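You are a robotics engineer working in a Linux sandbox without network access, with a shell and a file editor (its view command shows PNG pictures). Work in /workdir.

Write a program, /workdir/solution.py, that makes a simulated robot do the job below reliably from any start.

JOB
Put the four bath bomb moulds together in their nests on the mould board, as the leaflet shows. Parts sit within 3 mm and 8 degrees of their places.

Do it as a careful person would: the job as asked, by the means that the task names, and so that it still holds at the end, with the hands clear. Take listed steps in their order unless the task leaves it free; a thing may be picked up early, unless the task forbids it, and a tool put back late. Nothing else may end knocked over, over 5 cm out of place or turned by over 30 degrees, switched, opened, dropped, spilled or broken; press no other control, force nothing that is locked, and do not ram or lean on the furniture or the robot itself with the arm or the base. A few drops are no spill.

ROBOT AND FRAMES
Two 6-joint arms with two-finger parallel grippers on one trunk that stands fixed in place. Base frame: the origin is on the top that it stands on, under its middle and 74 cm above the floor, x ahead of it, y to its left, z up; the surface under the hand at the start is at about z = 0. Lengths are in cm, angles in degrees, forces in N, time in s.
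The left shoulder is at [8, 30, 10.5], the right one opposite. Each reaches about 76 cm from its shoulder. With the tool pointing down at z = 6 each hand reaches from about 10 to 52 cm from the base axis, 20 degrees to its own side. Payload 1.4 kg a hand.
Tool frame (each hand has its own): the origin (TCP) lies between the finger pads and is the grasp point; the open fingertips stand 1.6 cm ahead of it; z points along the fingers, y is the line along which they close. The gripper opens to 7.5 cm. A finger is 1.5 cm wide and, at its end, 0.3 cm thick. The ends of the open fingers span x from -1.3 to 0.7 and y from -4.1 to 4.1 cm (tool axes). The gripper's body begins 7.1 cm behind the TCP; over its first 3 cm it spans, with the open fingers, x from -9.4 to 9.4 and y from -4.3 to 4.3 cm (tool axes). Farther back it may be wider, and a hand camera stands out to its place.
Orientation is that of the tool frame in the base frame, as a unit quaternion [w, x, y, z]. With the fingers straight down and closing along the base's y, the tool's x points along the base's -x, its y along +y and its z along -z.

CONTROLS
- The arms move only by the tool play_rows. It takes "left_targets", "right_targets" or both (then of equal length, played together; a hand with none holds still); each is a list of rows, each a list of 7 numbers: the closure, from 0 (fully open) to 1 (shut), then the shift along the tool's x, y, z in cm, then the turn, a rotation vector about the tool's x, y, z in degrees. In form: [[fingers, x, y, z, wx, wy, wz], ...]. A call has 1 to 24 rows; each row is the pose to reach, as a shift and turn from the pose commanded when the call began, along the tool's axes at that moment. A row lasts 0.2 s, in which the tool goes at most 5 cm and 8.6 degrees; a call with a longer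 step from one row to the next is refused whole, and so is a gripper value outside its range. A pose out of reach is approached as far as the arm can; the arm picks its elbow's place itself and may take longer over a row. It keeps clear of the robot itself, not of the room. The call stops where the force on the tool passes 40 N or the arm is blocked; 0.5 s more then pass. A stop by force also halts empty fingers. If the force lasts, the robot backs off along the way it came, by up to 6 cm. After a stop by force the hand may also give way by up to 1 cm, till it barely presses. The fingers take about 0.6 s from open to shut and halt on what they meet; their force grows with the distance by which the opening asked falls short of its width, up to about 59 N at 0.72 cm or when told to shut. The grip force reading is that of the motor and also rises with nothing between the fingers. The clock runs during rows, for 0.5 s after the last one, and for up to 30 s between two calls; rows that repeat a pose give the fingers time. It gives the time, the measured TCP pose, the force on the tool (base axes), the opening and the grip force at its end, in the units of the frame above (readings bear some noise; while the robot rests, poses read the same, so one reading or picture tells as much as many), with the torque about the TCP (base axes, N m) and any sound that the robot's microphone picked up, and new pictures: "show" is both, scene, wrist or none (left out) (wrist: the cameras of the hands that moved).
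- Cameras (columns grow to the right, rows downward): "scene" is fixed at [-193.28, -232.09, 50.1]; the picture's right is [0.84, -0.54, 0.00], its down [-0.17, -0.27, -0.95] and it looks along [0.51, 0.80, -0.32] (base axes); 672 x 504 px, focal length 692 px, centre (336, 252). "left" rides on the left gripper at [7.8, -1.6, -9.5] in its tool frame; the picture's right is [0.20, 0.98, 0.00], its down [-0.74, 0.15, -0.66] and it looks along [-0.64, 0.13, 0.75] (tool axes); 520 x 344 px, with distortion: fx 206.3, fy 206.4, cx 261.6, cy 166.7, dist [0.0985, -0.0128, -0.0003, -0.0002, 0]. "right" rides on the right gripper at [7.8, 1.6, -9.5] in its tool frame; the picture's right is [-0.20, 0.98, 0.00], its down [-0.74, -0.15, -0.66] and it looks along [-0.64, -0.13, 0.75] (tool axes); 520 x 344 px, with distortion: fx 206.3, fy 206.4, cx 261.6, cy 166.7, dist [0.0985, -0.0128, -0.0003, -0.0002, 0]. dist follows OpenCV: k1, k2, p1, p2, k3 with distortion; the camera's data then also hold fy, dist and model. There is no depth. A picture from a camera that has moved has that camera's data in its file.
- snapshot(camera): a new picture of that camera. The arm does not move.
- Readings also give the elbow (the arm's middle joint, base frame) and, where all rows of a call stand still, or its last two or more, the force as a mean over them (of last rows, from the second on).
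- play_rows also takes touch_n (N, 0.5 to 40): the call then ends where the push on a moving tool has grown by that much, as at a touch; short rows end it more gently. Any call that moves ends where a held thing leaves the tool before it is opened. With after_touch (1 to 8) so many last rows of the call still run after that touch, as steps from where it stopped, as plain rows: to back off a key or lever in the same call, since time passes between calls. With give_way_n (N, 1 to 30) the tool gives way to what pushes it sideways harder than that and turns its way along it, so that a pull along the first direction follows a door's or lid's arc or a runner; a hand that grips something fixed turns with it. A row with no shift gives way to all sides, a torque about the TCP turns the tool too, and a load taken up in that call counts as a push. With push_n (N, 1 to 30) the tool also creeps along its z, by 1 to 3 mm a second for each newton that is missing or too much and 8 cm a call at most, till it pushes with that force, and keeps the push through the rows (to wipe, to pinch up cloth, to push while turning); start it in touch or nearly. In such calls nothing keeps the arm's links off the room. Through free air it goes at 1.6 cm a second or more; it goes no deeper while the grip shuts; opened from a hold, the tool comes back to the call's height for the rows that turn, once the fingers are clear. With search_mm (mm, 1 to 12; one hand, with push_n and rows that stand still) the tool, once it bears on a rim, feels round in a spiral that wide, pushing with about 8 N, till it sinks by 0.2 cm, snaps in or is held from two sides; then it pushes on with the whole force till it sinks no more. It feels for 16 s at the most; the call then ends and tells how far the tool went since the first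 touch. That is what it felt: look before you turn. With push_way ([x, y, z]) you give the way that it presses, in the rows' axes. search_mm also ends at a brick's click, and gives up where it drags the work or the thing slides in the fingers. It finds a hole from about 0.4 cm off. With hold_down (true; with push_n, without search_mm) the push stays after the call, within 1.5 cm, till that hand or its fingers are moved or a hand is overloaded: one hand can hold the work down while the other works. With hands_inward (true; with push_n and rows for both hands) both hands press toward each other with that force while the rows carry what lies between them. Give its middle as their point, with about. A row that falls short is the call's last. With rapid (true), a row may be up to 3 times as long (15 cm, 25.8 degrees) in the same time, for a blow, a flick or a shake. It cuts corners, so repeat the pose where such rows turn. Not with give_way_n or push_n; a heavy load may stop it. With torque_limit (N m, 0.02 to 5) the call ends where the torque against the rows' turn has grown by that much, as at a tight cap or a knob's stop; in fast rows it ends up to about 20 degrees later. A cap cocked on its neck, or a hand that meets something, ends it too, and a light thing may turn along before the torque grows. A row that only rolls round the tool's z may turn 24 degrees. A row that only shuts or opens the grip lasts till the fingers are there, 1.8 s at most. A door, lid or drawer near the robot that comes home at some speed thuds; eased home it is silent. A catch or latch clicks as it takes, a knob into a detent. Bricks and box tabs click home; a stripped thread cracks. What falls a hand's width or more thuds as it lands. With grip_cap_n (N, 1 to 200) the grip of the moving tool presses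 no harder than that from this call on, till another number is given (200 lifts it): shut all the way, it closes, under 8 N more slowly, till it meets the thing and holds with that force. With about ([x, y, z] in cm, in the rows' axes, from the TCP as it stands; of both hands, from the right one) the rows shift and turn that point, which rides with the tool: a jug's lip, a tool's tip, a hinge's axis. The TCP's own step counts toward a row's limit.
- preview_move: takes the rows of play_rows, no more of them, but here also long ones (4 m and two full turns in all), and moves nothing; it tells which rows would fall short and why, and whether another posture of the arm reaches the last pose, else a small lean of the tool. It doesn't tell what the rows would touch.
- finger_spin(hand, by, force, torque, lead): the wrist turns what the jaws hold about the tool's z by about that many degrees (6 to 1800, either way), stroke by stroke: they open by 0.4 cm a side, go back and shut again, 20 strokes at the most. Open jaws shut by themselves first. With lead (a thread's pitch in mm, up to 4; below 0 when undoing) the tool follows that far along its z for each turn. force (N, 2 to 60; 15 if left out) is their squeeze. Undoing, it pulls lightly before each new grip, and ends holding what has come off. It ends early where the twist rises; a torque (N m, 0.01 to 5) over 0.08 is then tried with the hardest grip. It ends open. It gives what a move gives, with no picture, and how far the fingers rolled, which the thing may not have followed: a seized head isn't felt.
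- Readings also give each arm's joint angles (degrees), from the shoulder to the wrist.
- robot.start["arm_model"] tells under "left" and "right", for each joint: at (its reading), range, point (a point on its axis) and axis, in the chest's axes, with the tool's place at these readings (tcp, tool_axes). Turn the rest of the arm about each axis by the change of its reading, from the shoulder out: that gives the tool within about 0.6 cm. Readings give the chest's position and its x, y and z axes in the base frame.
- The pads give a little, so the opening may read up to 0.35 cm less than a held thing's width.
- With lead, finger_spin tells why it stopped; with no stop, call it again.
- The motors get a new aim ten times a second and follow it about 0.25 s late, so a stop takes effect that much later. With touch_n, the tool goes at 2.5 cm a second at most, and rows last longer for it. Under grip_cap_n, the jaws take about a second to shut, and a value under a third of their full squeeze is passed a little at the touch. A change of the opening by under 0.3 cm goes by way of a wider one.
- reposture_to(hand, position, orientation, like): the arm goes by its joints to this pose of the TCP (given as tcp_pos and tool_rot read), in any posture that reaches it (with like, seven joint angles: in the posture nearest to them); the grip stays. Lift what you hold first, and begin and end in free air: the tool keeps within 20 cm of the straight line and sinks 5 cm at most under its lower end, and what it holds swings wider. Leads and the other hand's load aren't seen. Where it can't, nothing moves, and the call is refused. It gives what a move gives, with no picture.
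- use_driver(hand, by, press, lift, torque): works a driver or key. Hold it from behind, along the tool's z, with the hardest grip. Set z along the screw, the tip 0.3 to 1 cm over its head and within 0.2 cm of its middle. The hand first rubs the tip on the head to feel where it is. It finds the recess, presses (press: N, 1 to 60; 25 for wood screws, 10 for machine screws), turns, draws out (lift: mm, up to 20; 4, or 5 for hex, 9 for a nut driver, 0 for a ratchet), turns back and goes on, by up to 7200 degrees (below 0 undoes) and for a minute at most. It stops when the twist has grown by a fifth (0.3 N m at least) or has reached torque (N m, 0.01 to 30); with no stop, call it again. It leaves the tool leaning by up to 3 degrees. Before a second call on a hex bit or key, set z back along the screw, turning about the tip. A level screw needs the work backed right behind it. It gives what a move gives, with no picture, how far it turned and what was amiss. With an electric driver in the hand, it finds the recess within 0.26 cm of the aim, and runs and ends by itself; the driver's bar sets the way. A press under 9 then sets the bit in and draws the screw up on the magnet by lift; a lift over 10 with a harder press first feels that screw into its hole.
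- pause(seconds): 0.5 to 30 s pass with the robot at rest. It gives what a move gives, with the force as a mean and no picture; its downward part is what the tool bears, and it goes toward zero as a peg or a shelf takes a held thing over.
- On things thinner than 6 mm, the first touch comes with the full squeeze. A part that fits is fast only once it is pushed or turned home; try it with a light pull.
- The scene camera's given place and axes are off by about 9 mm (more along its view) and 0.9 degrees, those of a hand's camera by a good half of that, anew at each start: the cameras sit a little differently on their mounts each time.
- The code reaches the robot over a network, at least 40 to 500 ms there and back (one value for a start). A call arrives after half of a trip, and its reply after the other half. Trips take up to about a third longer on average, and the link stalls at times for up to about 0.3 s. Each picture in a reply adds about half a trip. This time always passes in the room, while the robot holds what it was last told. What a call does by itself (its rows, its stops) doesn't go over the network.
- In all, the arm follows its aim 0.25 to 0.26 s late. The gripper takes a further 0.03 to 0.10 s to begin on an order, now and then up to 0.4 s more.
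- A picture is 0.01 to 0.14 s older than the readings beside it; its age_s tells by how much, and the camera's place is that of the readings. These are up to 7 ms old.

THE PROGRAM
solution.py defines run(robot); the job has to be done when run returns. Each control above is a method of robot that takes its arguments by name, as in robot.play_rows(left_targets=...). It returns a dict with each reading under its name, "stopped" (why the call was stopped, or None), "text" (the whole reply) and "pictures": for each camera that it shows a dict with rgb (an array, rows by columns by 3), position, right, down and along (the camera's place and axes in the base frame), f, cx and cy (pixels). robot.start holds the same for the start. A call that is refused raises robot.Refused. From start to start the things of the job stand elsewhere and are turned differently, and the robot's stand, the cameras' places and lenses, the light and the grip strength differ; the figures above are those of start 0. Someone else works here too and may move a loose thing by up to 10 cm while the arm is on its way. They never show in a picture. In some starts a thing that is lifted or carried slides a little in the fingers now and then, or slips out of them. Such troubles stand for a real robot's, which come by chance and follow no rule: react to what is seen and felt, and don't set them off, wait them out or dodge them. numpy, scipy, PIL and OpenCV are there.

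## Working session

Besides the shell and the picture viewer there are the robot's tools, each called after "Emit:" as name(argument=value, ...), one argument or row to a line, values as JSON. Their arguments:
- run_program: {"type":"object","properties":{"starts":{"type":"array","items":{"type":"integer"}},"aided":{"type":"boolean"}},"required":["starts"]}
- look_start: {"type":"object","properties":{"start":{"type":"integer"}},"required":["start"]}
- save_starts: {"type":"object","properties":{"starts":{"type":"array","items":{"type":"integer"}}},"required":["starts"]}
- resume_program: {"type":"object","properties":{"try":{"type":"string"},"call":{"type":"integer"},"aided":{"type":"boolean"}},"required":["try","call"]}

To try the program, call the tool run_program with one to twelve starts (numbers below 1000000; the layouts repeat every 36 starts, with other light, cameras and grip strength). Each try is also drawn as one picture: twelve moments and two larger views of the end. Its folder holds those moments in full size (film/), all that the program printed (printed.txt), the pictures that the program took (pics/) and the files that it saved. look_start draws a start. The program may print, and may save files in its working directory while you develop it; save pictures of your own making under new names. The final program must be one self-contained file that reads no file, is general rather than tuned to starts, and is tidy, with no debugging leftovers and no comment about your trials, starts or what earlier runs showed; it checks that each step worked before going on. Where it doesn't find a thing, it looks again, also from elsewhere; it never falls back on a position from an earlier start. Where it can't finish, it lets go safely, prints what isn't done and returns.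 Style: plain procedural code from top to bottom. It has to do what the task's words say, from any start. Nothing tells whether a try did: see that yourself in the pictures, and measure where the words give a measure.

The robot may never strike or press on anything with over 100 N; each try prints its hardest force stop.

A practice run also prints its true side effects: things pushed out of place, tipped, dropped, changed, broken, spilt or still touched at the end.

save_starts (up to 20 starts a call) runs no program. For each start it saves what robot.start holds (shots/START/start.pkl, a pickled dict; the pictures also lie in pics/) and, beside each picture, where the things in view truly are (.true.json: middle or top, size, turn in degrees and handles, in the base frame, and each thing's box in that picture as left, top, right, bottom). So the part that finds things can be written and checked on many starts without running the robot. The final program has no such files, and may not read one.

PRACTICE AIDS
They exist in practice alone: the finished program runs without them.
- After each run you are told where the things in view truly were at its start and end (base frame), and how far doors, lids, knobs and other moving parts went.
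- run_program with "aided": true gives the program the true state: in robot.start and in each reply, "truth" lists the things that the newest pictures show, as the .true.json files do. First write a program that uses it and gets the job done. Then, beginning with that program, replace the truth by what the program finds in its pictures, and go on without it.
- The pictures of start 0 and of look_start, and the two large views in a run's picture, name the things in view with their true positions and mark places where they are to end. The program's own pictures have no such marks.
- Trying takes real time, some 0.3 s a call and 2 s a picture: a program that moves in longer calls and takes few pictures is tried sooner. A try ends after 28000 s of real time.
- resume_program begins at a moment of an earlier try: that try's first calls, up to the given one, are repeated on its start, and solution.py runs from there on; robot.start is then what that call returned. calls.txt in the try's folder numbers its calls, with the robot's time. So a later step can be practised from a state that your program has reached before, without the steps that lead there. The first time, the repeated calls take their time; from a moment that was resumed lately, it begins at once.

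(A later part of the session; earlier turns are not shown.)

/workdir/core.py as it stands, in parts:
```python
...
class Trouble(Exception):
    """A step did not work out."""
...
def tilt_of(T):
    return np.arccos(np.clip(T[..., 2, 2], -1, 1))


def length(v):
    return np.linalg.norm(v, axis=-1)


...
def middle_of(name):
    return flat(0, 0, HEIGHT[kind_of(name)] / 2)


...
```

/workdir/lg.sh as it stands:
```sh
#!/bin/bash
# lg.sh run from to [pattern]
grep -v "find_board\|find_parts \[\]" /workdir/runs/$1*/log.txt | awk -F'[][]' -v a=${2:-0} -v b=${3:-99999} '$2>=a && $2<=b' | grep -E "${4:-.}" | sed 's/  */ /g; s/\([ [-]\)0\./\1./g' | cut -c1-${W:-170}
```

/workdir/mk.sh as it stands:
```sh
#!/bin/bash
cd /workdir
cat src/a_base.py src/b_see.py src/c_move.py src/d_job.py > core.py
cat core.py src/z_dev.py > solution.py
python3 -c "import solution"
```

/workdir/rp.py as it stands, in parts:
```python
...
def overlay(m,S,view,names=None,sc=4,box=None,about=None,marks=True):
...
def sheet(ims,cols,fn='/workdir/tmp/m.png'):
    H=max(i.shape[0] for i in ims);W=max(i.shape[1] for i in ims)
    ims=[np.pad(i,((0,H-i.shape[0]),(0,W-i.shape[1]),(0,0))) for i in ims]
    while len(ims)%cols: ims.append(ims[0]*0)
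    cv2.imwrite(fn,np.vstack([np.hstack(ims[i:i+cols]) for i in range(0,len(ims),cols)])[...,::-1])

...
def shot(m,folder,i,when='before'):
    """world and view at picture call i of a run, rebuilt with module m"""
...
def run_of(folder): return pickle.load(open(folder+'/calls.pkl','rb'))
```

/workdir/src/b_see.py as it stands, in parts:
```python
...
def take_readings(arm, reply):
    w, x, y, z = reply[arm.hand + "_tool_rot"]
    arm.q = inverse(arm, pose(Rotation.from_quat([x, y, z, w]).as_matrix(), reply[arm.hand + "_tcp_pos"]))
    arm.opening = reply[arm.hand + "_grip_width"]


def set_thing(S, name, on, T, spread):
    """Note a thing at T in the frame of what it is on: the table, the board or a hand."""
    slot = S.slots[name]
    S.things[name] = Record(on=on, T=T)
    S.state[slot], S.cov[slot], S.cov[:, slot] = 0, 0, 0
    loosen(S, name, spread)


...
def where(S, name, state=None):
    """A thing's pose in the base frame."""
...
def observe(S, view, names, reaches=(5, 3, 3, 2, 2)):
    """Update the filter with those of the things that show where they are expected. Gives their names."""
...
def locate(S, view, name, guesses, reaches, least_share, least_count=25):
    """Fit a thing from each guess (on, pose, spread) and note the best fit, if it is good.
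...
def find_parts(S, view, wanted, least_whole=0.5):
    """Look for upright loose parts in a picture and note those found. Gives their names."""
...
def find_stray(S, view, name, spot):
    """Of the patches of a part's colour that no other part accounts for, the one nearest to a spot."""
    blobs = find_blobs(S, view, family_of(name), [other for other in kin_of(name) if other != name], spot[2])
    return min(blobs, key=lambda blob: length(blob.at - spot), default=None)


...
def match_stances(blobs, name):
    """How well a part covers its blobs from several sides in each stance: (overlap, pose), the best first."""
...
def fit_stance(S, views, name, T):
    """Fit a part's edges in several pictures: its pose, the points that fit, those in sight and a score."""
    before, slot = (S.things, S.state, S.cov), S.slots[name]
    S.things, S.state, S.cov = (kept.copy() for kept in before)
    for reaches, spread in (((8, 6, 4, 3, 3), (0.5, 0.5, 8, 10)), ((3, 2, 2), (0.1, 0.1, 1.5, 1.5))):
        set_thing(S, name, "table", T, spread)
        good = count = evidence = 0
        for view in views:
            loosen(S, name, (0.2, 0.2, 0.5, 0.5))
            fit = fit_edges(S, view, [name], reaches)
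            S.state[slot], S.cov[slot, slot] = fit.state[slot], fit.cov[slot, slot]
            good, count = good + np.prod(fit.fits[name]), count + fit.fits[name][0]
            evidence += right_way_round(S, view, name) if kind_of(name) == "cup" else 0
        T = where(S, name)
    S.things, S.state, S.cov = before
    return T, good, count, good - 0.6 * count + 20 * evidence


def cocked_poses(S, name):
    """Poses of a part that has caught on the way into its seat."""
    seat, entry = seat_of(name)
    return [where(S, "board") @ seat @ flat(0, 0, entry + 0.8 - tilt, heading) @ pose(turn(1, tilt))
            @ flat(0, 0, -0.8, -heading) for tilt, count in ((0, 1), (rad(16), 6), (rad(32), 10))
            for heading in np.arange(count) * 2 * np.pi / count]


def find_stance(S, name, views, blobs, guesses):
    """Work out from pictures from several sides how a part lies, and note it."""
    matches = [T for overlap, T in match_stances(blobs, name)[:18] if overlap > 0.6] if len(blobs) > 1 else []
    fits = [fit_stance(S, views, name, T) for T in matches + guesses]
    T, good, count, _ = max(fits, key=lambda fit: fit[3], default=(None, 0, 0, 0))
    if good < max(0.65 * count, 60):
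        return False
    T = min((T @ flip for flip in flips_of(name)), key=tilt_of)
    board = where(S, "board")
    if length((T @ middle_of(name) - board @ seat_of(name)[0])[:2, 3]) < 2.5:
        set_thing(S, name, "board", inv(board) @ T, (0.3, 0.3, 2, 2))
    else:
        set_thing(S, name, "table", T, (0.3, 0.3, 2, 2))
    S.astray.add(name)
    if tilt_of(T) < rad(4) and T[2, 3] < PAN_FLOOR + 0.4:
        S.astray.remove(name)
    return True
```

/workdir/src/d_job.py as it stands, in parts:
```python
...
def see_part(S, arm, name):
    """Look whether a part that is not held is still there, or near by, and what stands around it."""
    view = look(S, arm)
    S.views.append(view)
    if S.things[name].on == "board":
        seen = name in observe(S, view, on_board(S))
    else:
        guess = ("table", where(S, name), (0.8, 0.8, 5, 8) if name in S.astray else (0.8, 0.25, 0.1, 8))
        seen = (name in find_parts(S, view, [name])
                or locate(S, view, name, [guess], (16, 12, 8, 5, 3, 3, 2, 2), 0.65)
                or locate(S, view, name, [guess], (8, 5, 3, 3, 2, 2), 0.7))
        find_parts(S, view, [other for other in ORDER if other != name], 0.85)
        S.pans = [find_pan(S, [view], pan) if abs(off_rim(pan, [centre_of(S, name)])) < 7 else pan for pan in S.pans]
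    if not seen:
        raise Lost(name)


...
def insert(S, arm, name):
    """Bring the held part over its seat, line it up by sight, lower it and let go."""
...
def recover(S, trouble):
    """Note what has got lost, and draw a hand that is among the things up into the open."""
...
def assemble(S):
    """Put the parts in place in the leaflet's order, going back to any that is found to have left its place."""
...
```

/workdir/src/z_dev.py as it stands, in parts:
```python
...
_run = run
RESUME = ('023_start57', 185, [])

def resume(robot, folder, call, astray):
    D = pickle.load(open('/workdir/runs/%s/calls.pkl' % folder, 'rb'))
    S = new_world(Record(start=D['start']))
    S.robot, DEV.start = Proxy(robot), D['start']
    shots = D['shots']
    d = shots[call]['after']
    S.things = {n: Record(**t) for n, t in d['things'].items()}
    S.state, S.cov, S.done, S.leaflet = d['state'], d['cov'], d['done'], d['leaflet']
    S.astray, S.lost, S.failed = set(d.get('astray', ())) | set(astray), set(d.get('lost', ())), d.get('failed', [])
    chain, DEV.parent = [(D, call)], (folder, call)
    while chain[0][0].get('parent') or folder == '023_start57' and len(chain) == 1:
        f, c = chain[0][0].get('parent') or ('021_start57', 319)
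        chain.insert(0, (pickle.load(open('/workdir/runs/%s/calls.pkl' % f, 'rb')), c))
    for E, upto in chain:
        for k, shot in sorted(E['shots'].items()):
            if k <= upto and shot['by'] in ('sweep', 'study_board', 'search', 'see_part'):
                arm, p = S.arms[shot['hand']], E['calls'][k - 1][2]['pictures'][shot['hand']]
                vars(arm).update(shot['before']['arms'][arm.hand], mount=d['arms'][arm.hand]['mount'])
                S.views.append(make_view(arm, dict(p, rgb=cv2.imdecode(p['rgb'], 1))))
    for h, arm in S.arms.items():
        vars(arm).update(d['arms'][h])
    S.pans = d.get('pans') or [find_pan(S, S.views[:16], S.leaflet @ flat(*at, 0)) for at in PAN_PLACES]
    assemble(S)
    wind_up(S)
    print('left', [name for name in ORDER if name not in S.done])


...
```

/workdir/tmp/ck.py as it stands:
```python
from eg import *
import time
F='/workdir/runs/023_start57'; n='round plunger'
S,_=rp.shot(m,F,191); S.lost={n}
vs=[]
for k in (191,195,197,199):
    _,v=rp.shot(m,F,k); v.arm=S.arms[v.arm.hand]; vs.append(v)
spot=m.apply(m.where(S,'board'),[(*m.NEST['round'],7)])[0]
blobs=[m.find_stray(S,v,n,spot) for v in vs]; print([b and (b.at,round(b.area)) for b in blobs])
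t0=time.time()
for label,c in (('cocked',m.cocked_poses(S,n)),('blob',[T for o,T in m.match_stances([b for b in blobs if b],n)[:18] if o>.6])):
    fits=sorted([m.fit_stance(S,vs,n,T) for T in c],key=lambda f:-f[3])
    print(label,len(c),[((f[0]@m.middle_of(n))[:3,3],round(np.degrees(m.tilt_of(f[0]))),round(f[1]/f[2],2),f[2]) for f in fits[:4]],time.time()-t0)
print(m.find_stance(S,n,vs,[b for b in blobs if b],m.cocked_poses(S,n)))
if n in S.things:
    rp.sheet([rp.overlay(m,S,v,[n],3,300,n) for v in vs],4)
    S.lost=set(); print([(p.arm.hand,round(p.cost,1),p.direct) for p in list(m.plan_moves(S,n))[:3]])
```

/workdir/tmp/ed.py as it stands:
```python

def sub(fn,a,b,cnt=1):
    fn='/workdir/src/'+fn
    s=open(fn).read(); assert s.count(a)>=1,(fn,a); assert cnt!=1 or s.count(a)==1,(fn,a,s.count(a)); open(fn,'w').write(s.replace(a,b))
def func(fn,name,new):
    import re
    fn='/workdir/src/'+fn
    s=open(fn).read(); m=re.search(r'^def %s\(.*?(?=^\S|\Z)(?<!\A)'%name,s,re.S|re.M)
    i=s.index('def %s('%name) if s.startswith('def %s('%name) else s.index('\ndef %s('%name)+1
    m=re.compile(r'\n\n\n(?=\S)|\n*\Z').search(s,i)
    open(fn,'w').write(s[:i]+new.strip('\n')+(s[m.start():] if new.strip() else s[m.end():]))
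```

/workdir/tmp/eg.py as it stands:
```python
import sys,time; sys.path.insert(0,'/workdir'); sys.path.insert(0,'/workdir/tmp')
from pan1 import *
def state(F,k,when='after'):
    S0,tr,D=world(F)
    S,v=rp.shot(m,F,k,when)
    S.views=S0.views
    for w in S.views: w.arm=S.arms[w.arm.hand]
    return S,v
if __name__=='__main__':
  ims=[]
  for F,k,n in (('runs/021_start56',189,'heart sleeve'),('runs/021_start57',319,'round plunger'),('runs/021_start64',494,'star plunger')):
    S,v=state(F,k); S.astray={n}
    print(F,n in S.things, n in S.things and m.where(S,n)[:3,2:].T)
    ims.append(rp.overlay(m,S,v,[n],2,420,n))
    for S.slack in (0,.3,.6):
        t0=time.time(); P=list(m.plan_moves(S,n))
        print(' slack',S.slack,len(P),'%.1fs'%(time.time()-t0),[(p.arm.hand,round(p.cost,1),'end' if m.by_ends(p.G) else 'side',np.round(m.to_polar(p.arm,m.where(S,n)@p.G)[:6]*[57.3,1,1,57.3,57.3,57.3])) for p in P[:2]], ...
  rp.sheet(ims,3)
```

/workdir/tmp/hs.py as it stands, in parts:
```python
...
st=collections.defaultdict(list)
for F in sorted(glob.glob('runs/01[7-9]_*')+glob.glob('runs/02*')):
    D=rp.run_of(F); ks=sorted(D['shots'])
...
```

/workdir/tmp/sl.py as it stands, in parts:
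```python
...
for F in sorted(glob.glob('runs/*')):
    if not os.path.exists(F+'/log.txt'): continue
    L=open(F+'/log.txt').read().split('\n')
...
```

```bash
cd /workdir; export OMP_NUM_THREADS=1 OPENBLAS_NUM_THREADS=1; cat >> tmp/ck.py <<'EOF'
T=max([m.fit_stance(S,vs,n,T) for T in m.cocked_poses(S,n)],key=lambda f:f[3])[0]
m.set_thing(S,n,'table',T,(.1,.1,1,1))
rp.sheet([rp.overlay(m,S,v,[n],4,380,n) for v in vs],4)
EOF
rm -f tmp/m.png; python3 tmp/ck.py >/dev/null; cat > tmp/st.py <<'EOF'
from eg import *
import glob,re
for F in sorted(glob.glob('runs/01[7-9]*')+glob.glob('runs/02*')):
    L=open(F+'/log.txt').read().split('\n'); ev=[(int(l[1:l.index(']')]),l) for l in L if ' STANCE ' in l]
    if not ev: continue
    D=rp.run_of(F); ks=sorted(D['shots']); seen=set()
    for k,l in ev[:7]:
        pl=[x for x in L if ' PLAN ' in x and int(x[1:x.index(']')])<k]
        n=' '.join(pl[-1].split()[2:4]); j=ks.index(k) if k in ks else None
        if j is None: continue
        sel=[]
        while D['shots'][ks[j]]['by']=='examine': sel.insert(0,ks[j]); j-=1
        S,_=rp.shot(m,F,k); tr=[D['shots'][q]['truth'].get(n.replace(' ',' mould ')) for q in sel]; tr=[t for t in tr if t]
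        vs=[]
        for q in sel: _,v=rp.shot(m,F,q); v.arm=S.arms[v.arm.hand]; vs.append(v)
        _,v0=rp.shot(m,F,ks[j]); v0.arm=S.arms[v0.arm.hand]
        b0=m.find_stray(S,v0,n,np.r_[tr[0]['centre'][:2] if tr else (30,0),2])
        if b0 is None: continue
        bl=[m.find_stray(S,v,n,b0.at) for v in vs]; bl=[b for b in bl if b and m.length(b.at-b0.at)<9]
        if len(bl)<2: continue
        M=m.match_stances(bl,n)[:18]
        fits=sorted([m.fit_stance(S,[b.view for b in bl],n,T) for o,T in M if o>.5],key=lambda f:-f[3])
        if not fits: print(F[5:],k,n,'no match',round(M[0][0],2)); continue
        best=fits[0]; ax=lambda f:f[0][:3,2]
        alt=[f for f in fits if abs(ax(f)@ax(best))<.94]
        print(F[5:],k,n,'ov %.2f'%M[0][0],'best %.2f/%d t%d'%(best[1]/best[2],best[2],np.degrees(m.tilt_of(best[0]))),'alt',alt and '%.2f'%(alt[0][1]/alt[0][2]),'truth',tr and (tr[0].get('tilt'),round(float(m.length((best[0]@m.middle_of(n))[:2,3]-tr[0]['centre'][:2])),1)),flush=True)
EOF
timeout 570 python3 tmp/st.py
```

```text
017_start25 244 round cup ov 0.92 best 0.85/383 t1 alt 0.30 truth (0, 1.6)
017_start25 333 star plunger ov 0.90 best 0.85/602 t0 alt [] truth (0, 1.3)
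017_start9 223 round cup ov 0.94 best 0.94/371 t88 alt 0.30 truth (90, 0.8)
019_start68 204 hexagon cup ov 0.89 best 0.86/457 t0 alt 0.26 truth (0, 0.7)
019_start68 311 round plunger ov 0.95 best 0.87/569 t0 alt 0.43 truth (0, 0.6)
021_start56 164 heart sleeve ov 0.95 best 0.93/420 t90 alt [] truth (90, 0.3)
021_start56 189 heart sleeve ov 0.94 best 0.87/370 t89 alt 0.20 truth (90, 0.8)
021_start57 160 heart sleeve ov 0.92 best 0.71/417 t2 alt 0.34 truth (0, 0.7)
021_start57 214 hexagon cup ov 0.92 best 0.90/436 t1 alt 0.37 truth (0, 0.9)
021_start57 319 round plunger ov 0.90 best 0.65/414 t105 alt 0.24 truth (107, 0.7)
021_start59 94 star base ov 0.83 best 0.67/303 t52 alt 0.51 truth (135, 2.4)
021_start59 266 hexagon cup ov 0.94 best 0.63/424 t80 alt 0.20 truth (81, 2.2)
021_start59 342 round cup ov 0.93 best 0.79/369 t18 alt 0.31 truth (19, 1.5)
021_start59 401 hexagon plunger ov 0.94 best 0.82/546 t0 alt 0.26 truth (0, 1.2)
021_start60 181 hexagon cup ov 0.92 best 0.88/442 t1 alt 0.39 truth (0, 0.3)
021_start60 231 round cup ov 0.94 best 0.89/400 t8 alt 0.33 truth (8, 0.6)
021_start60 282 hexagon plunger ov 0.92 best 0.84/546 t0 alt 0.24 truth (0, 0.5)
021_start60 403 heart plunger ov 0.87 best 0.75/581 t101 alt [] truth (103, 0.5)
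021_start62 101 star base ov 0.89 best 0.87/353 t1 alt 0.55 truth (0, 1.1)
021_start62 183 star sleeve ov 0.95 best 0.90/501 t0 alt 0.34 truth (0, 0.5)
021_start62 280 heart sleeve ov 0.92 best 0.89/424 t90 alt [] truth (90, 0.9)
021_start64 77 star base ov 0.90 best 0.80/327 t2 alt 0.33 truth (180, 1.2)
021_start64 115 star base ov 0.89 best 0.85/326 t0 alt 0.52 truth (180, 1.4)
021_start64 187 heart base ov 0.85 best 0.82/322 t23 alt 0.45 truth (25, 2.0)
021_start64 390 round plunger ov 0.86 best 0.73/535 t108 alt 0.32 truth (107, 1.4)
021_start64 494 star plunger ov 0.89 best 0.70/419 t107 alt 0.36 truth (108, 1.1)
021_start64 511 star plunger ov 0.89 best 0.71/445 t107 alt 0.35 truth (108, 1.2)
021_start64 528 star plunger ov 0.89 best 0.70/445 t107 alt 0.37 truth (108, 1.3)
022_start57 89 round plunger ov 0.78 best 0.20/439 t170 alt 0.18 truth (0, 7.3)
022_start57 101 round plunger ov 0.76 best 0.16/321 t142 alt 0.19 truth (0, 8.0)
022_start57 173 round plunger ov 0.84 best 0.20/455 t126 alt 0.18 truth (0, 6.6)
022_start57 186 round plunger ov 0.78 best 0.18/439 t167 alt 0.17 truth (0, 7.6)
022_start57 252 round plunger ov 0.84 best 0.17/420 t125 alt 0.16 truth (0, 6.5)
022_start57 267 round plunger ov 0.78 best 0.20/460 t154 alt 0.17 truth (0, 7.0)
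022_start57 333 round plunger ov 0.84 best 0.18/427 t127 alt 0.20 truth (0, 6.3)
023_start57 20 round plunger ov 0.80 best 0.65/393 t105 alt 0.29 truth (107, 0.7)
023_start57 34 round plunger ov 0.80 best 0.66/422 t106 alt 0.21 truth (107, 0.7)
023_start57 62 round plunger ov 0.85 best 0.67/430 t106 alt 0.27 truth (107, 0.7)
023_start57 82 round plunger ov 0.86 best 0.68/437 t105 alt 0.26 truth (107, 0.7)
023_start57 127 round plunger ov 0.92 best 0.58/494 t106 alt 0.29 truth (107, 0.0)
023_start57 143 round plunger ov 0.91 best 0.65/544 t106 alt 0.30 truth (107, 0.2)
```

View /workdir/tmp/m.png

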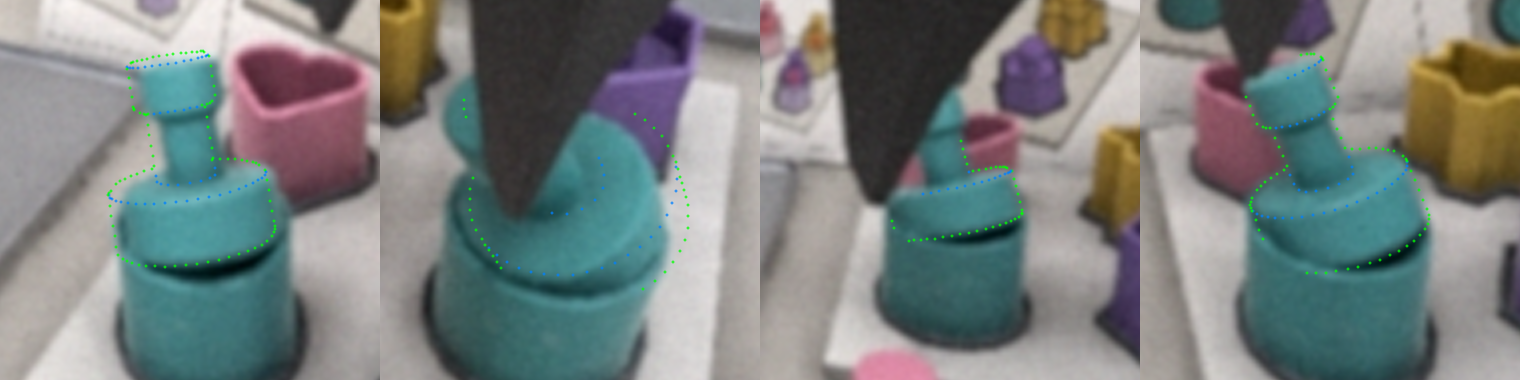

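```bash
cd /workdir; export OMP_NUM_THREADS=1 OPENBLAS_NUM_THREADS=1; cat > tmp/p107.py <<'EOF'
from ed import *
sub('b_see.py','if good < max(0.65 * count, 60):','if good < max(0.5 * count, 60):')
sub('b_see.py','((3, 2, 2), (0.1, 0.1, 1.5, 1.5))','((5, 3, 2, 2), (0.1, 0.1, 1.5, 1.5))')
sub('d_job.py','''        guess = ("table", where(S, name), (0.8, 0.8, 5, 8) if name in S.astray else (0.8, 0.25, 0.1, 8))
        seen = (name in find_parts(S, view, [name])
                or locate(S, view, name, [guess], (16, 12, 8, 5, 3, 3, 2, 2), 0.65)
                or locate(S, view, name, [guess], (8, 5, 3, 3, 2, 2), 0.7))
''','''        guess = ("table", where(S, name), (0.8, 0.8, 5, 8) if name in S.astray else (0.8, 0.25, 0.1, 8))
        seen = (name in find_parts(S, view, [name])
                or locate(S, view, name, [guess], (16, 12, 8, 5, 3, 3, 2, 2), 0.65)
                or name in observe(S, view, [name], (8, 5, 3, 3, 2, 2)))
''')
sub('z_dev.py',"RESUME = ('023_start57', 185, [])","RESUME = ('023_start57', 185, [])")
EOF
cd tmp && python3 p107.py && cd .. && ./mk.sh; python3 tmp/ck.py | sed 's/array//g; s/np.float64//g'; sed -n '503,506p' runs/023_start57/calls.txt; python3 -c "
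import rp
D=rp.run_of('runs/023_start57'); print([round(D['calls'][k-1][2]['time'],1) for k in (184,185,186)])"
```

```text
[(([ 33.53, -11.93,   6.98]), 8), (([44.83, -0.9 ,  6.98]), 4), (([ 38.46, -26.32,   6.98]), 5), (([ 44.4 , -12.02,   6.98]), 5)]
cocked 17 [(([ 30.06, -13.64,   8.12]), 27, (0.64), 398), (([ 29.94, -13.61,   8.25]), 25, (0.61), 409), (([ 29.95, -13.6 ,   8.25]), 25, (0.6), 403), (([ 30.06, -13.64,   8.15]), 26, (0.6), 405)] 4.896661281585693
blob 0 [] 4.897197723388672
True
503 1126.8 s play_rows
504 1127.8 s play_rows
505 1130.9 s play_rows
506 1131.9 s play_rows
[1126.8, 1127.8, 1130.9]Traceback (most recent call last):
  File "/workdir/tmp/ck.py", line 17, in <module>
    S.lost=set(); print([(p.arm.hand,round(p.cost,1),p.direct) for p in list(m.plan_moves(S,n))[:3]])
                                                                        ~~~~^^^^^^^^^^^^^^^^^^^
  File "/workdir/core.py", line 1813, in plan_moves
    rests, onward = rests_for(S, name)
                    ~~~~~~~~~^^^^^^^^^
  File "/workdir/core.py", line 1756, in rests_for
    spots = free_spots(S, name)
  File "/workdir/core.py", line 1730, in free_spots
    spots = vector(*np.meshgrid(xs, ys), 0.0)[::3, ::3][bare[::3, ::3]]
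                                                        ~~~~^^^^^^^^^^
IndexError: invalid index to scalar variable.
```

```bash
cd /workdir; cat > tmp/p108.py <<'EOF'
from ed import *
sub('z_dev.py','''    assemble(S)
''','''    if abs(robot.start['time'] - D['calls'][call - 1][2]['time']) > .3:
        for arm in S.arms.values():
            if arm.held:
                take_readings(arm, robot.start)
                arm.aim, arm.in_step = arm.q, False
        recover(S, Trouble('resumed'))
    assemble(S)
''')
EOF
cd tmp && python3 p108.py && cd .. && ./mk.sh
```

```text
(no output)
```

Emit:
resume_program(
  try="023_start57",
  call=505,
  aided=true,
)

```text
start 57: the program ran to its end; ended at 1272 s after 82 calls; force stops 0; side effects: none; picture: runs/024_start57/film.png
truly, at the start (base frame, cm): mould board middle [33.4, -19.0, 0.9], turned -90.0 degrees; heart mould base middle [12.3, -1.6, 0.7], turned -29.0 degrees; heart mould sleeve middle [11.7, -52.3, 2.2], turned 159.0 degrees; star mould base middle [37.2, -61.9, 0.7], turned -138.0 degrees; star mould sleeve middle [27.6, 19.6, 2.2], turned -115.0 degrees; star mould plunger middle [30.7, 10.1, 3.1], turned 138.0 degrees; round mould plunger middle [19.7, -39.5, 2.7], turned 170.0 degrees; hexagon mould cup middle [38.0, -49.3, 2.6], turned -75.0 degrees; hexagon mould plunger middle [25.1, 1.7, 3.1], turned -94.0 degrees; blue hose plug middle [37.2, 31.5, 4.5], turned -90.0 degrees; red hose plug middle [37.2, 26.0, 4.5], turned -90.0 degrees; blue air hose middle [27.6, 35.5, 1.5]; blue hose plug middle [37.2, 39.5, 4.5], turned -90.0 degrees; red air hose middle [24.1, 35.0, 1.1]; red hose plug middle [37.2, 44.0, 4.5], turned -90.0 degrees; yellow hose plug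 middle [37.2, 48.5, 4.5], turned -90.0 degrees
truly, at the end (base frame, cm): mould board middle [33.4, -19.0, 0.9], turned -90.0 degrees; star mould sleeve middle [37.8, -23.4, 3.4], turned -162.0 degrees; round mould cup middle [29.3, -14.7, 3.4], turned 45.0 degrees; hexagon mould cup middle [29.3, -23.3, 3.4], turned -30.0 degrees; yellow air hose middle [26.4, 52.5, 1.4]; yellow hose plug middle [37.2, 48.5, 4.5], turned -90.0 degrees; red air hose middle [24.1, 35.0, 1.1]; red hose plug middle [37.2, 44.0, 4.5], turned -90.0 degrees; blue air hose middle [27.6, 35.5, 1.5]; yellow hose plug middle [37.2, 56.5, 4.5], turned -90.0 degrees; blue hose plug middle [37.2, 39.5, 4.5], turned -90.0 degrees; plunger pan middle [32.4, -42.5, 0.6], turned -90.0 degrees; black hose plug middle [37.2, 61.5, 4.5], turned -90.0 degrees; bath bomb press middle [47.1, 48.0, 14.4], turned -90.0 degrees; black hose plug middle [37.2, 70.5, 4.5], turned -90.0 degrees
left []

done 10 calls 82 real 268 cpu 17
```

```bash
cd /workdir; export OMP_NUM_THREADS=1 OPENBLAS_NUM_THREADS=1; python3 chk.py runs/024_start57 | cut -c1-250; W=170 ./lg.sh 024 0 40 'PLAN|load|SEATED'; sed -i "s/^RESUME = .*/RESUME = ('021_start56', 189, ['heart sleeve'])/" src/z_dev.py; ./mk.sh
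```

```text
runs/024_start57 Fmax (4.4, 29) | stab 0.05/0.0/0 heab 0.03/0.0/-1 stas 0.08/0.0/0 heas 0.09/0.0/0 hexc 0.09/0.0/0 rouc 0.07/0.0/-0 hexp 0.12/0.0/-0 roup 0.11/0.0/0 stap 0.12/0.0/0 heap 0.09/0.0/-1
   [0] TROUBLE Trouble('resumed') 0 []
   [78] SEARCH
   guard 0 pushes 12
[20] SEATED round plunger rel [ .01 -.16 .16 .68 -.09]
[22] PLAN star plunger right cost .13 slack 0 polar [58.31 47.22 6.56 23.14 21.09 .03] theta 21 direct True
[30] load star plunger w 2.34 s0 stap 132/77 | s1 stap 132/75
```

Emit:
resume_program(
  try="021_start56",
  call=189,
  aided=true,
)

```text
start 56: the program ran to its end; ended at 848 s after 273 calls; force stops 0; side effects: none; picture: runs/025_start56/film.png
truly, at the start (base frame, cm): mould board middle [33.4, -19.0, 0.9], turned -90.0 degrees; heart mould sleeve middle [17.8, -51.1, 2.2], turned 127.0 degrees; heart mould plunger middle [16.3, -25.8, 2.7], turned 5.0 degrees; star mould base middle [34.0, -63.4, 0.7], turned -167.0 degrees; star mould sleeve middle [22.7, 19.4, 2.2], turned -117.0 degrees; star mould plunger middle [33.0, 17.9, 2.7], turned -34.0 degrees; round mould plunger middle [45.2, -55.0, 2.7], turned 4.0 degrees; hexagon mould cup middle [29.1, -44.0, 2.6], turned 120.0 degrees; hexagon mould plunger middle [48.3, 9.1, 2.7], turned -160.0 degrees; blue hose plug middle [37.2, 31.5, 4.5], turned -90.0 degrees; red hose plug middle [37.2, 26.0, 4.5], turned -90.0 degrees; blue air hose middle [27.6, 35.5, 1.5]; red air hose middle [24.1, 35.0, 1.1]; blue hose plug middle [37.2, 39.5, 4.5], turned -90.0 degrees; mould leaflet middle [52.9, -19.0, 13.3], turned -90.0 degrees; red hose plug middle [37.2, 44.0, 4.5], turned -90.0 degrees
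truly, at the end (base frame, cm): mould board middle [33.4, -19.0, 0.9], turned -90.0 degrees; heart mould base middle [37.6, -14.6, 1.9], turned -90.0 degrees; heart mould sleeve middle [37.6, -14.6, 3.4], turned 90.0 degrees; heart mould plunger middle [37.7, -14.6, 5.3], turned -90.0 degrees; star mould sleeve middle [37.8, -23.3, 3.4], turned -162.0 degrees; round mould cup middle [29.4, -14.7, 3.4], turned 77.0 degrees; round mould plunger middle [29.4, -14.7, 5.3], turned 65.0 degrees; hexagon mould cup middle [29.4, -23.3, 3.4], turned -150.0 degrees; hexagon mould plunger middle [29.4, -23.3, 5.3], turned 150.0 degrees; plunger pan middle [32.4, -42.5, 0.6], turned -90.0 degrees; bath bomb press middle [47.1, 48.0, 14.4], turned -90.0 degrees
heart sleeve: the right arm would come too near the robot's body
left []

done 10 calls 273 real 707 cpu 53
```

```bash
cd /workdir; export OMP_NUM_THREADS=1 OPENBLAS_NUM_THREADS=1; W=190 ./lg.sh 024 0 21 | head -20; python3 - <<'EOF'
import rp
D=rp.run_of('/workdir/runs/024_start57')
for k in range(1,12):
    n,kk,r=D['calls'][k-1]
    print(k,n,[ (t['centre'],t.get('tilt')) for t in (r.get('truth') or []) if t['name']=='round mould plunger'],r.get('right_tcp_pos'),r.get('right_grip_width'))
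EOF
python3 chk.py runs/025_start56 | cut -c1-220; ls runs/024_start57
```

```text
[0] TROUBLE Trouble('resumed') 0 []
[5] obs err [ .04 -.09 . -. ] rel [ .05 -.05 7.4 .22 -.27] s2 board 110/99 rouc 57/78 stas 113/74 hexp 75/72 heas 36/63 hexc 45/71 roup 119/82
[6] carry h 4.57 miss [-.04 .08 .37] F [.3, .1, .2] 
[7] obs err [-.03 -.05 .03 -. ] rel [-.02 -.12 4.53 .16 -.22] s0 rouc 57/78 | s2 board 102/96 rouc 53/81 stas 111/74 hexp 77/68 heas 35/60 hexc 57/78 roup 119/87
[10] carry h 3.32 miss [ .02 -.04 .02] F [.9, -.5, .2] 
[11] obs err [ .01 -.01 .02 -. ] rel [ .02 -.08 3.32 .22 -.19] s1 board 102/100 rouc 49/73 stas 108/78 hexp 77/66 heas 33/66 hexc 59/84 roup 119/86
[12] carry h 2.45 miss [ .03 -.03 . ] F [-.5, -.2, .3] push
[13] carry h 1.88 miss [.07 .02 .2 ] F [-.6, .0, -1.1] push
[14] carry h .94 miss [.04 .01 .07] F [.1, .2, .4] push
[15] carry h .14 miss [-.01 .06 .09] F [.6, .3, -1.1] push
[16] obs err [-. -.09 .05 -. ] rel [ .01 -.06 .15 .2 -.09] s4 board 104/98 rouc 58/72 stas 102/85 hexp 78/78 heas 27/88 hexc 69/89 roup 52/88
[20] obs err [ .1 -.09 .16 -. ] rel [ .01 -.16 .16 .68 -.09] s3 board 112/96 rouc 64/65 stas 103/86 hexp 78/78 heas 54/68 hexc 62/82 roup 77/84
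[20] SEATED round plunger rel [ .01 -.16 .16 .68 -.09]
1 play_rows [([29.2, -14.9, 8.6], 1)] [29.03, -15.38, 11.9] 2.31
2 play_rows [([29.3, -14.8, 9.6], 2)] [29.07, -15.38, 12.83] 2.31
3 play_rows [([29.4, -14.7, 12.1], 1)] [29.14, -15.34, 15.36] 2.31
4 reposture_to [([29.4, -14.7, 12.7], 1)] [29.12, -15.38, 15.93] 2.31
5 play_rows [([29.4, -14.7, 12.7], 1)] [29.12, -15.38, 15.93] 2.31
6 play_rows [([29.3, -14.7, 9.8], 1)] [29.08, -15.24, 13.1] 2.31
7 play_rows [([29.3, -14.7, 9.8], 1)] [29.07, -15.24, 13.1] 2.31
8 play_rows [([29.3, -14.7, 8.8], 1)] [29.14, -15.27, 12.11] 2.31
9 play_rows [([29.3, -14.7, 8.8], 1)] [29.06, -15.23, 12.01] 2.31
10 play_rows [([29.3, -14.7, 8.6], 1)] [29.11, -15.28, 11.88] 2.31
11 play_rows [([29.3, -14.7, 8.6], 1)] [29.11, -15.28, 11.87] 2.31
runs/025_start56 Fmax (6.7, 20) | stab 0.12/0.0/0 heab 0.09/0.0/0 stas 0.11/0.0/0 heas 0.09/0.0/-180 T180 hexc 0.03/0.0/-0 rouc 0.04/0.0/-0 hexp 0.03/0.0/-0 roup 0.04/0.0/0 stap 0.12/0.0/0 heap 0.12/0.0/0
   [3] PLAN heart sleeve right cost 15.76 slack 0 polar [ 43.58 14.12 4.66 46.64 -11.12 -.23] theta 90 direct False
   [14] RELEASE 11.167031642030043 (array([ 17.95, -47.42, 2.38]), 90, array([-58.34, 19.1 , 4.97, -59.09, -. , -.04]))
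   [29] PLAN heart sleeve right cost 8.90 slack 0 polar [-58.63 18.82 2.12 28.55 27.9 5.24] theta 62 direct False
   [34] TROUBLE Trouble("the right arm would come too near the robot's body") 4 ['assemble', 'advance', 'pick', 'creep']
   [39] PLAN heart sleeve right cost 14.45 slack 0 polar [-58.77 18.82 2.07 23.44 21. 13. ] theta 69 direct False
   [45] PLAN heart sleeve right cost 8.32 slack 0 polar [-57.46 18.71 2.35 34.11 20.91 -9.14] theta 69 direct False
   [57] RELEASE 3.968357348732058 (array([ 13.46, -54.26, 1.17]), 30, array([-70.89, 25.92, 3.5 , -90.35, -39.09, -.27]))
   LOW [239] find_parts [('heap', array([ 15.32, -26.7 , .11]), 'err [-.88 -.1 .11 .65]')] s2 heap 138/82 | s53 heap 138/29
   [268] SEARCH
   guard 5 pushes 22
calls.pkl
calls.txt
film
film.png
log.txt
pics
printed.txt
solution.py
```

```bash
cd /workdir/src; ls; wc -l *.py; cat z_dev.py; cat mk.sh
```

```text
a_base.py
b_see.py
c_move.py
d_job.py
z_dev.py
   392 a_base.py
   705 b_see.py
   494 c_move.py
   635 d_job.py
   214 z_dev.py
  2440 total


# ================================================================ development hooks
import pickle, time, sys, traceback
np.set_printoptions(precision=2, suppress=True, linewidth=200)
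DEV = Record(log=None, calls=[], truth={}, S=None, t0=time.time(), n=0, fits=[], fresh=set(), shots={}, open=None, last=None)


def say(*a):
    print('[%d]' % len(DEV.calls), *a, file=DEV.log, flush=True)


class Proxy:
    def __init__(self, robot):
        self.r, self.start, self.Refused = robot, robot.start, robot.Refused
        self.note(robot.start)

    def note(self, reply):
        if reply.get('pictures'):
            DEV.fresh = set()
        for t in reply.get('truth') or []:
            o = DEV.truth.get(t['name'])
            if o and DEV.S and 'hose' not in t['name'] and (length(np.subtract(o['centre'], t['centre'])) > .5 or abs(o.get('tilt', 0) - t.get('tilt', 0)) > 8) and t['name'].replace(' mould', '') not in [a.held for a in DEV.S.arms.values()] + [DEV.last]:
                say('MOVED', t['name'], o['centre'], o.get('yaw'), '->', t['centre'], t.get('yaw'), t.get('tilt'))
            DEV.truth[t['name']] = t
            DEV.fresh.add(t['name'])

    def __getattr__(self, name):
        def call(**k):
            if DEV.open is not None:
                DEV.shots[DEV.open]['after'], DEV.open = snap(DEV.S), None
            try:
                reply = getattr(self.r, name)(**k)
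            except self.Refused as e:
                DEV.calls.append((name, k, str(e)))
                say('REFUSED', name, e)
                raise
            keep = dict(reply)
            keep['pictures'] = {c: dict(p, rgb=cv2.imencode('.png', p['rgb'])[1]) for c, p in (reply.get('pictures') or {}).items()}
            keep['aim'] = {h: a.aim for h, a in DEV.S.arms.items()}
            DEV.calls.append((name, k, keep))
            self.note(reply)
            if name == 'preview_move':
                return reply
            if reply.get('stopped'):
                say('STOPPED', reply['stopped'])
            for line in reply['text'].split('\n'):
                if 'sound' in line or 'heard' in line or 'short' in line:
                    say('TEXT', line[:200])
            return reply
        return call


def true_pose(name):
    key = 'mould board' if name == 'board' else name.replace(' ', ' mould ')
    t = DEV.truth.get(key)
    if not t or key not in DEV.fresh:
        return None
    T = flat(*t['centre'][:2], t['foot_top_z'][0], rad(t['yaw']))
    return T @ flat(0, -.08 if 'sleeve' in name else -.15, 0) if 'star' in name else T


def compare(S, name):
    W = true_pose(name)
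    if W is None or name not in S.things:
        return ''
    E = where(S, name)
    if S.things[name].on != 'table' and true_pose('board') is not None:
        W, E = inv(true_pose('board')) @ W, inv(where(S, 'board')) @ E
    return 'err %s' % np.r_[E[:3, 3] - W[:3, 3], np.degrees(wrap(yaw_of(E) - yaw_of(W), period_of(name))) * ('round' not in name)]


def hook(name, after=None, before=None):
    f = globals()[name]

    def g(*a, **k):
        if before:
            before(*a, **k)
        r = f(*a, **k)
        if after:
            after(r, *a, **k)
        return r
    globals()[name] = g


def fits():
    r = DEV.fits[-3:]
    DEV.fits = []
    return ' | '.join(r)


def short(n):
    return n if n == 'board' else n[:3] + n.split()[1][0]


def rel(S, name):
    T = inv(where(S, 'board') @ seat_of(name)[0]) @ where(S, name)
    return 'rel %s' % np.r_[T[:3, 3], np.degrees([tilt_of(T), wrap(yaw_of(T), period_of(name))])]


def snap(S):
    return dict(things={n: dict(vars(t)) for n, t in S.things.items()}, state=S.state.copy(), cov=S.cov.copy(), done=list(S.done), leaflet=S.leaflet, pans=list(S.pans), astray=set(S.astray), lost=set(S.lost), failed=list(S.failed),
                arms={h: {k: v for k, v in vars(a).items() if k != 'lens'} for h, a in S.arms.items()})


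def looked(view, S, arm):
    DEV.open = len(DEV.calls)
    DEV.shots[DEV.open] = dict(hand=arm.hand, before=snap(S), after=snap(S), truth={k: DEV.truth[k] for k in DEV.fresh}, by=sys._getframe(2).f_code.co_name)


def best_fits():
    r, DEV.stances = sorted(DEV.stances, key=lambda f: -f[3]), []
    return ' '.join('%d/%d t%d' % (100 * f[1] / max(f[2], 1), f[2], np.degrees(tilt_of(f[0]))) for f in r[:3])


DEV.stances = []
hook('fit_stance', lambda r, *a: DEV.stances.append(r))
hook('look', looked)
hook('new_world', lambda r, *a: setattr(DEV, 'S', r))
hook('fit_edges', lambda r, *a: DEV.fits.append('s%d ' % r.surprise + ' '.join('%s %d/%d' % (short(n), v[0], 100 * v[1]) for n, v in r.fits.items() if v[0] >= 25)))
hook('find_board', lambda r, S, v: say('find_board', v.arm.hand, r, compare(S, 'board'), fits()))
hook('find_leaflet', lambda r, S: say('leaflet', r, r and (S.leaflet[:2, 3], round(np.degrees(yaw_of(S.leaflet)), 1))))
hook('find_parts', lambda r, S, v, w, *a: say('find_parts', [(short(n), where(S, n)[:3, 3], compare(S, n)) for n in r] if len(w) == 1 else [short(n) for n in r], fits() if len(w) == 1 else fits()[:0]))
hook('observe', lambda r, S, v, names, *a: say('  obs', '' if r else 'NONE', compare(S, names[-1]), rel(S, names[-1]) if len(names) > 1 else '', ' | '.join(dict.fromkeys(fits().split(' | ')))))
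hook('see_load', lambda r, S, arm, v: say('  load', arm.held, 'w %.2f' % arm.opening, fits()))
hook('approach', lambda r, S, name: say('PLAN', name, r.arm.hand, 'cost %.2f' % r.cost, 'slack', S.slack, 'polar', to_polar(r.arm, where(S, name) @ r.G)[:6] * [57.3, 1, 1, 57.3, 57.3, 57.3], 'theta %.0f' % np.degrees(np.arccos(-r.G[2, 2])), 'direct', r.direct))
hook('plan_release', lambda r, S, arm, name, G, w, rests, onward, thorough: thorough and say('RELEASE', r.cost, r.cost < 99 and (r.T[:3, 3], round(np.degrees(tilt_of(r.T))), to_polar(arm, r.T @ G)[:6] * [57.3, 1, 1, 57.3, 57.3, 57.3])))
hook('find_stray', lambda r, S, v, name, spot: r and say('  stray', r.at, 'reach %.0f area %.0f whole %.2f' % (r.reach, r.area, r.whole)))
hook('find_stance', lambda r, S, name, views, blobs, guesses: say('STANCE', r, len(views), len(blobs), len(guesses), best_fits(), r and (S.things[name].on, (where(S, name) @ middle_of(name))[:3, 3], where(S, name)[:3, 2], round(np.degrees(tilt_of(where(S, name))))), fits()[:0], 'truth', {k: v for k, v in DEV.truth.get(name.replace(' ', ' mould '), {}).items() if k in ('centre', 'tilt', 'yaw')}))
hook('find_in_seat', lambda r, S, v, name: r and say('IN SEAT', name, fits()))
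hook('is_seated', lambda r, S, name: say('SEATED' if r else 'NOT SEATED', name, rel(S, name)))
hook('recover', before=lambda S, t: say('TROUBLE', repr(t), traceback.format_exc().count('File'), [l.split(' in ')[-1] for l in traceback.format_exc().split('\n') if 'File' in l and not l.endswith(' g')]))
hook('carry', lambda r, S, arm, T, tol, tries, free=True: say('    carry', 'h %.2f' % off_seat(S, arm.held)[2, 3], 'miss', where(S, arm.held)[:3, 3] - T[:3, 3], 'F', DEV.calls[-1][2].get(arm.hand + '_contact_force'), '' if free else 'push'))
hook('kept_from', lambda r, S, arm, q: r.any() and say('GUARD', np.flatnonzero(r), len(r)))
hook('let_go', before=lambda S, arm, *a: setattr(DEV, 'last', arm.held))
hook('search', before=lambda *a: say('SEARCH'))
DROPS, SEED = 0, 0
_play = play


def play(S, arm, poses, **options):
    if arm.held in DEV.drops and len(poses) > 6 and sys._getframe(1).f_code.co_name == 'follow' and DEV.rng.random() < .7:
        DEV.drops.remove(arm.held)
        j = DEV.rng.integers(3, len(poses) + 1)
        rows = rows_for(arm, poses[:j])
        for row in rows[arm.hand + '_targets'][-2:]:
            row[0] = float(np.clip(1 - (arm.opening + 1.5) / 7.5, 0, 1))
        DEV.last = arm.held
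        take_readings(arm, S.robot.play_rows(**rows))
        arm.aim = inverse(arm, poses[j - 1])
        say('PRACTICE DROP', arm.held, where(S, arm.held)[:3, 3])
        arm.closure = float(np.clip(1 - (arm.opening + 1.5) / 7.5, 0, 1))
        stand(S, arm)
        set_opening(S, arm, 0)
        stand(S, arm)
        raise Trouble('practice drop')
    return _play(S, arm, poses, **options)


_run = run
RESUME = ('021_start56', 189, ['heart sleeve'])


def resume(robot, folder, call, astray):
    D = pickle.load(open('/workdir/runs/%s/calls.pkl' % folder, 'rb'))
    S = new_world(Record(start=D['start']))
    S.robot, DEV.start = Proxy(robot), D['start']
    shots = D['shots']
    d = shots[call]['after']
    S.things = {n: Record(**t) for n, t in d['things'].items()}
    S.state, S.cov, S.done, S.leaflet = d['state'], d['cov'], d['done'], d['leaflet']
    S.astray, S.lost, S.failed = set(d.get('astray', ())) | set(astray), set(d.get('lost', ())), d.get('failed', [])
    chain, DEV.parent = [(D, call)], (folder, call)
    while chain[0][0].get('parent') or folder == '023_start57' and len(chain) == 1:
        f, c = chain[0][0].get('parent') or ('021_start57', 319)
        chain.insert(0, (pickle.load(open('/workdir/runs/%s/calls.pkl' % f, 'rb')), c))
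    for E, upto in chain:
        for k, shot in sorted(E['shots'].items()):
            if k <= upto and shot['by'] in ('sweep', 'study_board', 'search', 'see_part'):
                arm, p = S.arms[shot['hand']], E['calls'][k - 1][2]['pictures'][shot['hand']]
                vars(arm).update(shot['before']['arms'][arm.hand], mount=d['arms'][arm.hand]['mount'])
                S.views.append(make_view(arm, dict(p, rgb=cv2.imdecode(p['rgb'], 1))))
    for h, arm in S.arms.items():
        vars(arm).update(d['arms'][h])
    S.pans = d.get('pans') or [find_pan(S, S.views[:16], S.leaflet @ flat(*at, 0)) for at in PAN_PLACES]
    if abs(robot.start['time'] - D['calls'][call - 1][2]['time']) > .3:
        for arm in S.arms.values():
            if arm.held:
                take_readings(arm, robot.start)
                arm.aim, arm.in_step = arm.q, False
        recover(S, Trouble('resumed'))
    assemble(S)
    wind_up(S)
    print('left', [name for name in ORDER if name not in S.done])


def run(robot):
    DEV.rng = np.random.default_rng(1 if RESUME else SEED + int(robot.start['pictures']['left']['rgb'].sum()))
    DEV.log, DEV.drops = open('log.txt', 'w'), list(DEV.rng.permutation(ORDER)[:DROPS])
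    DEV.calls, DEV.t0, DEV.shots, DEV.open, DEV.truth = [], time.time(), {}, None, {}
    try:
        if RESUME:
            resume(robot, *RESUME)
        else:
            _run(Proxy(robot))
    except Exception:
        say(traceback.format_exc())
        print(traceback.format_exc()[-400:])
    S = DEV.S
    print('\n'.join(l[:150] for l in open('log.txt').read().split('\n') if 'MOVED' in l or 'STOPPED' in l)[:300])
    print('done', len(S.done), 'calls', len(DEV.calls), 'real', round(time.time() - DEV.t0), 'cpu', round(time.process_time()))
    for h, arm in S.arms.items():
        say(h, np.degrees(S.state[arm.slot][:9]), S.state[arm.slot][9:12], np.degrees(S.state[arm.slot][12:15]))
    pickle.dump(dict(start=getattr(DEV, 'start', robot.start), calls=DEV.calls, shots=DEV.shots, parent=getattr(DEV, 'parent', None)), open('calls.pkl', 'wb'))cat: mk.sh: No such file or directory
```

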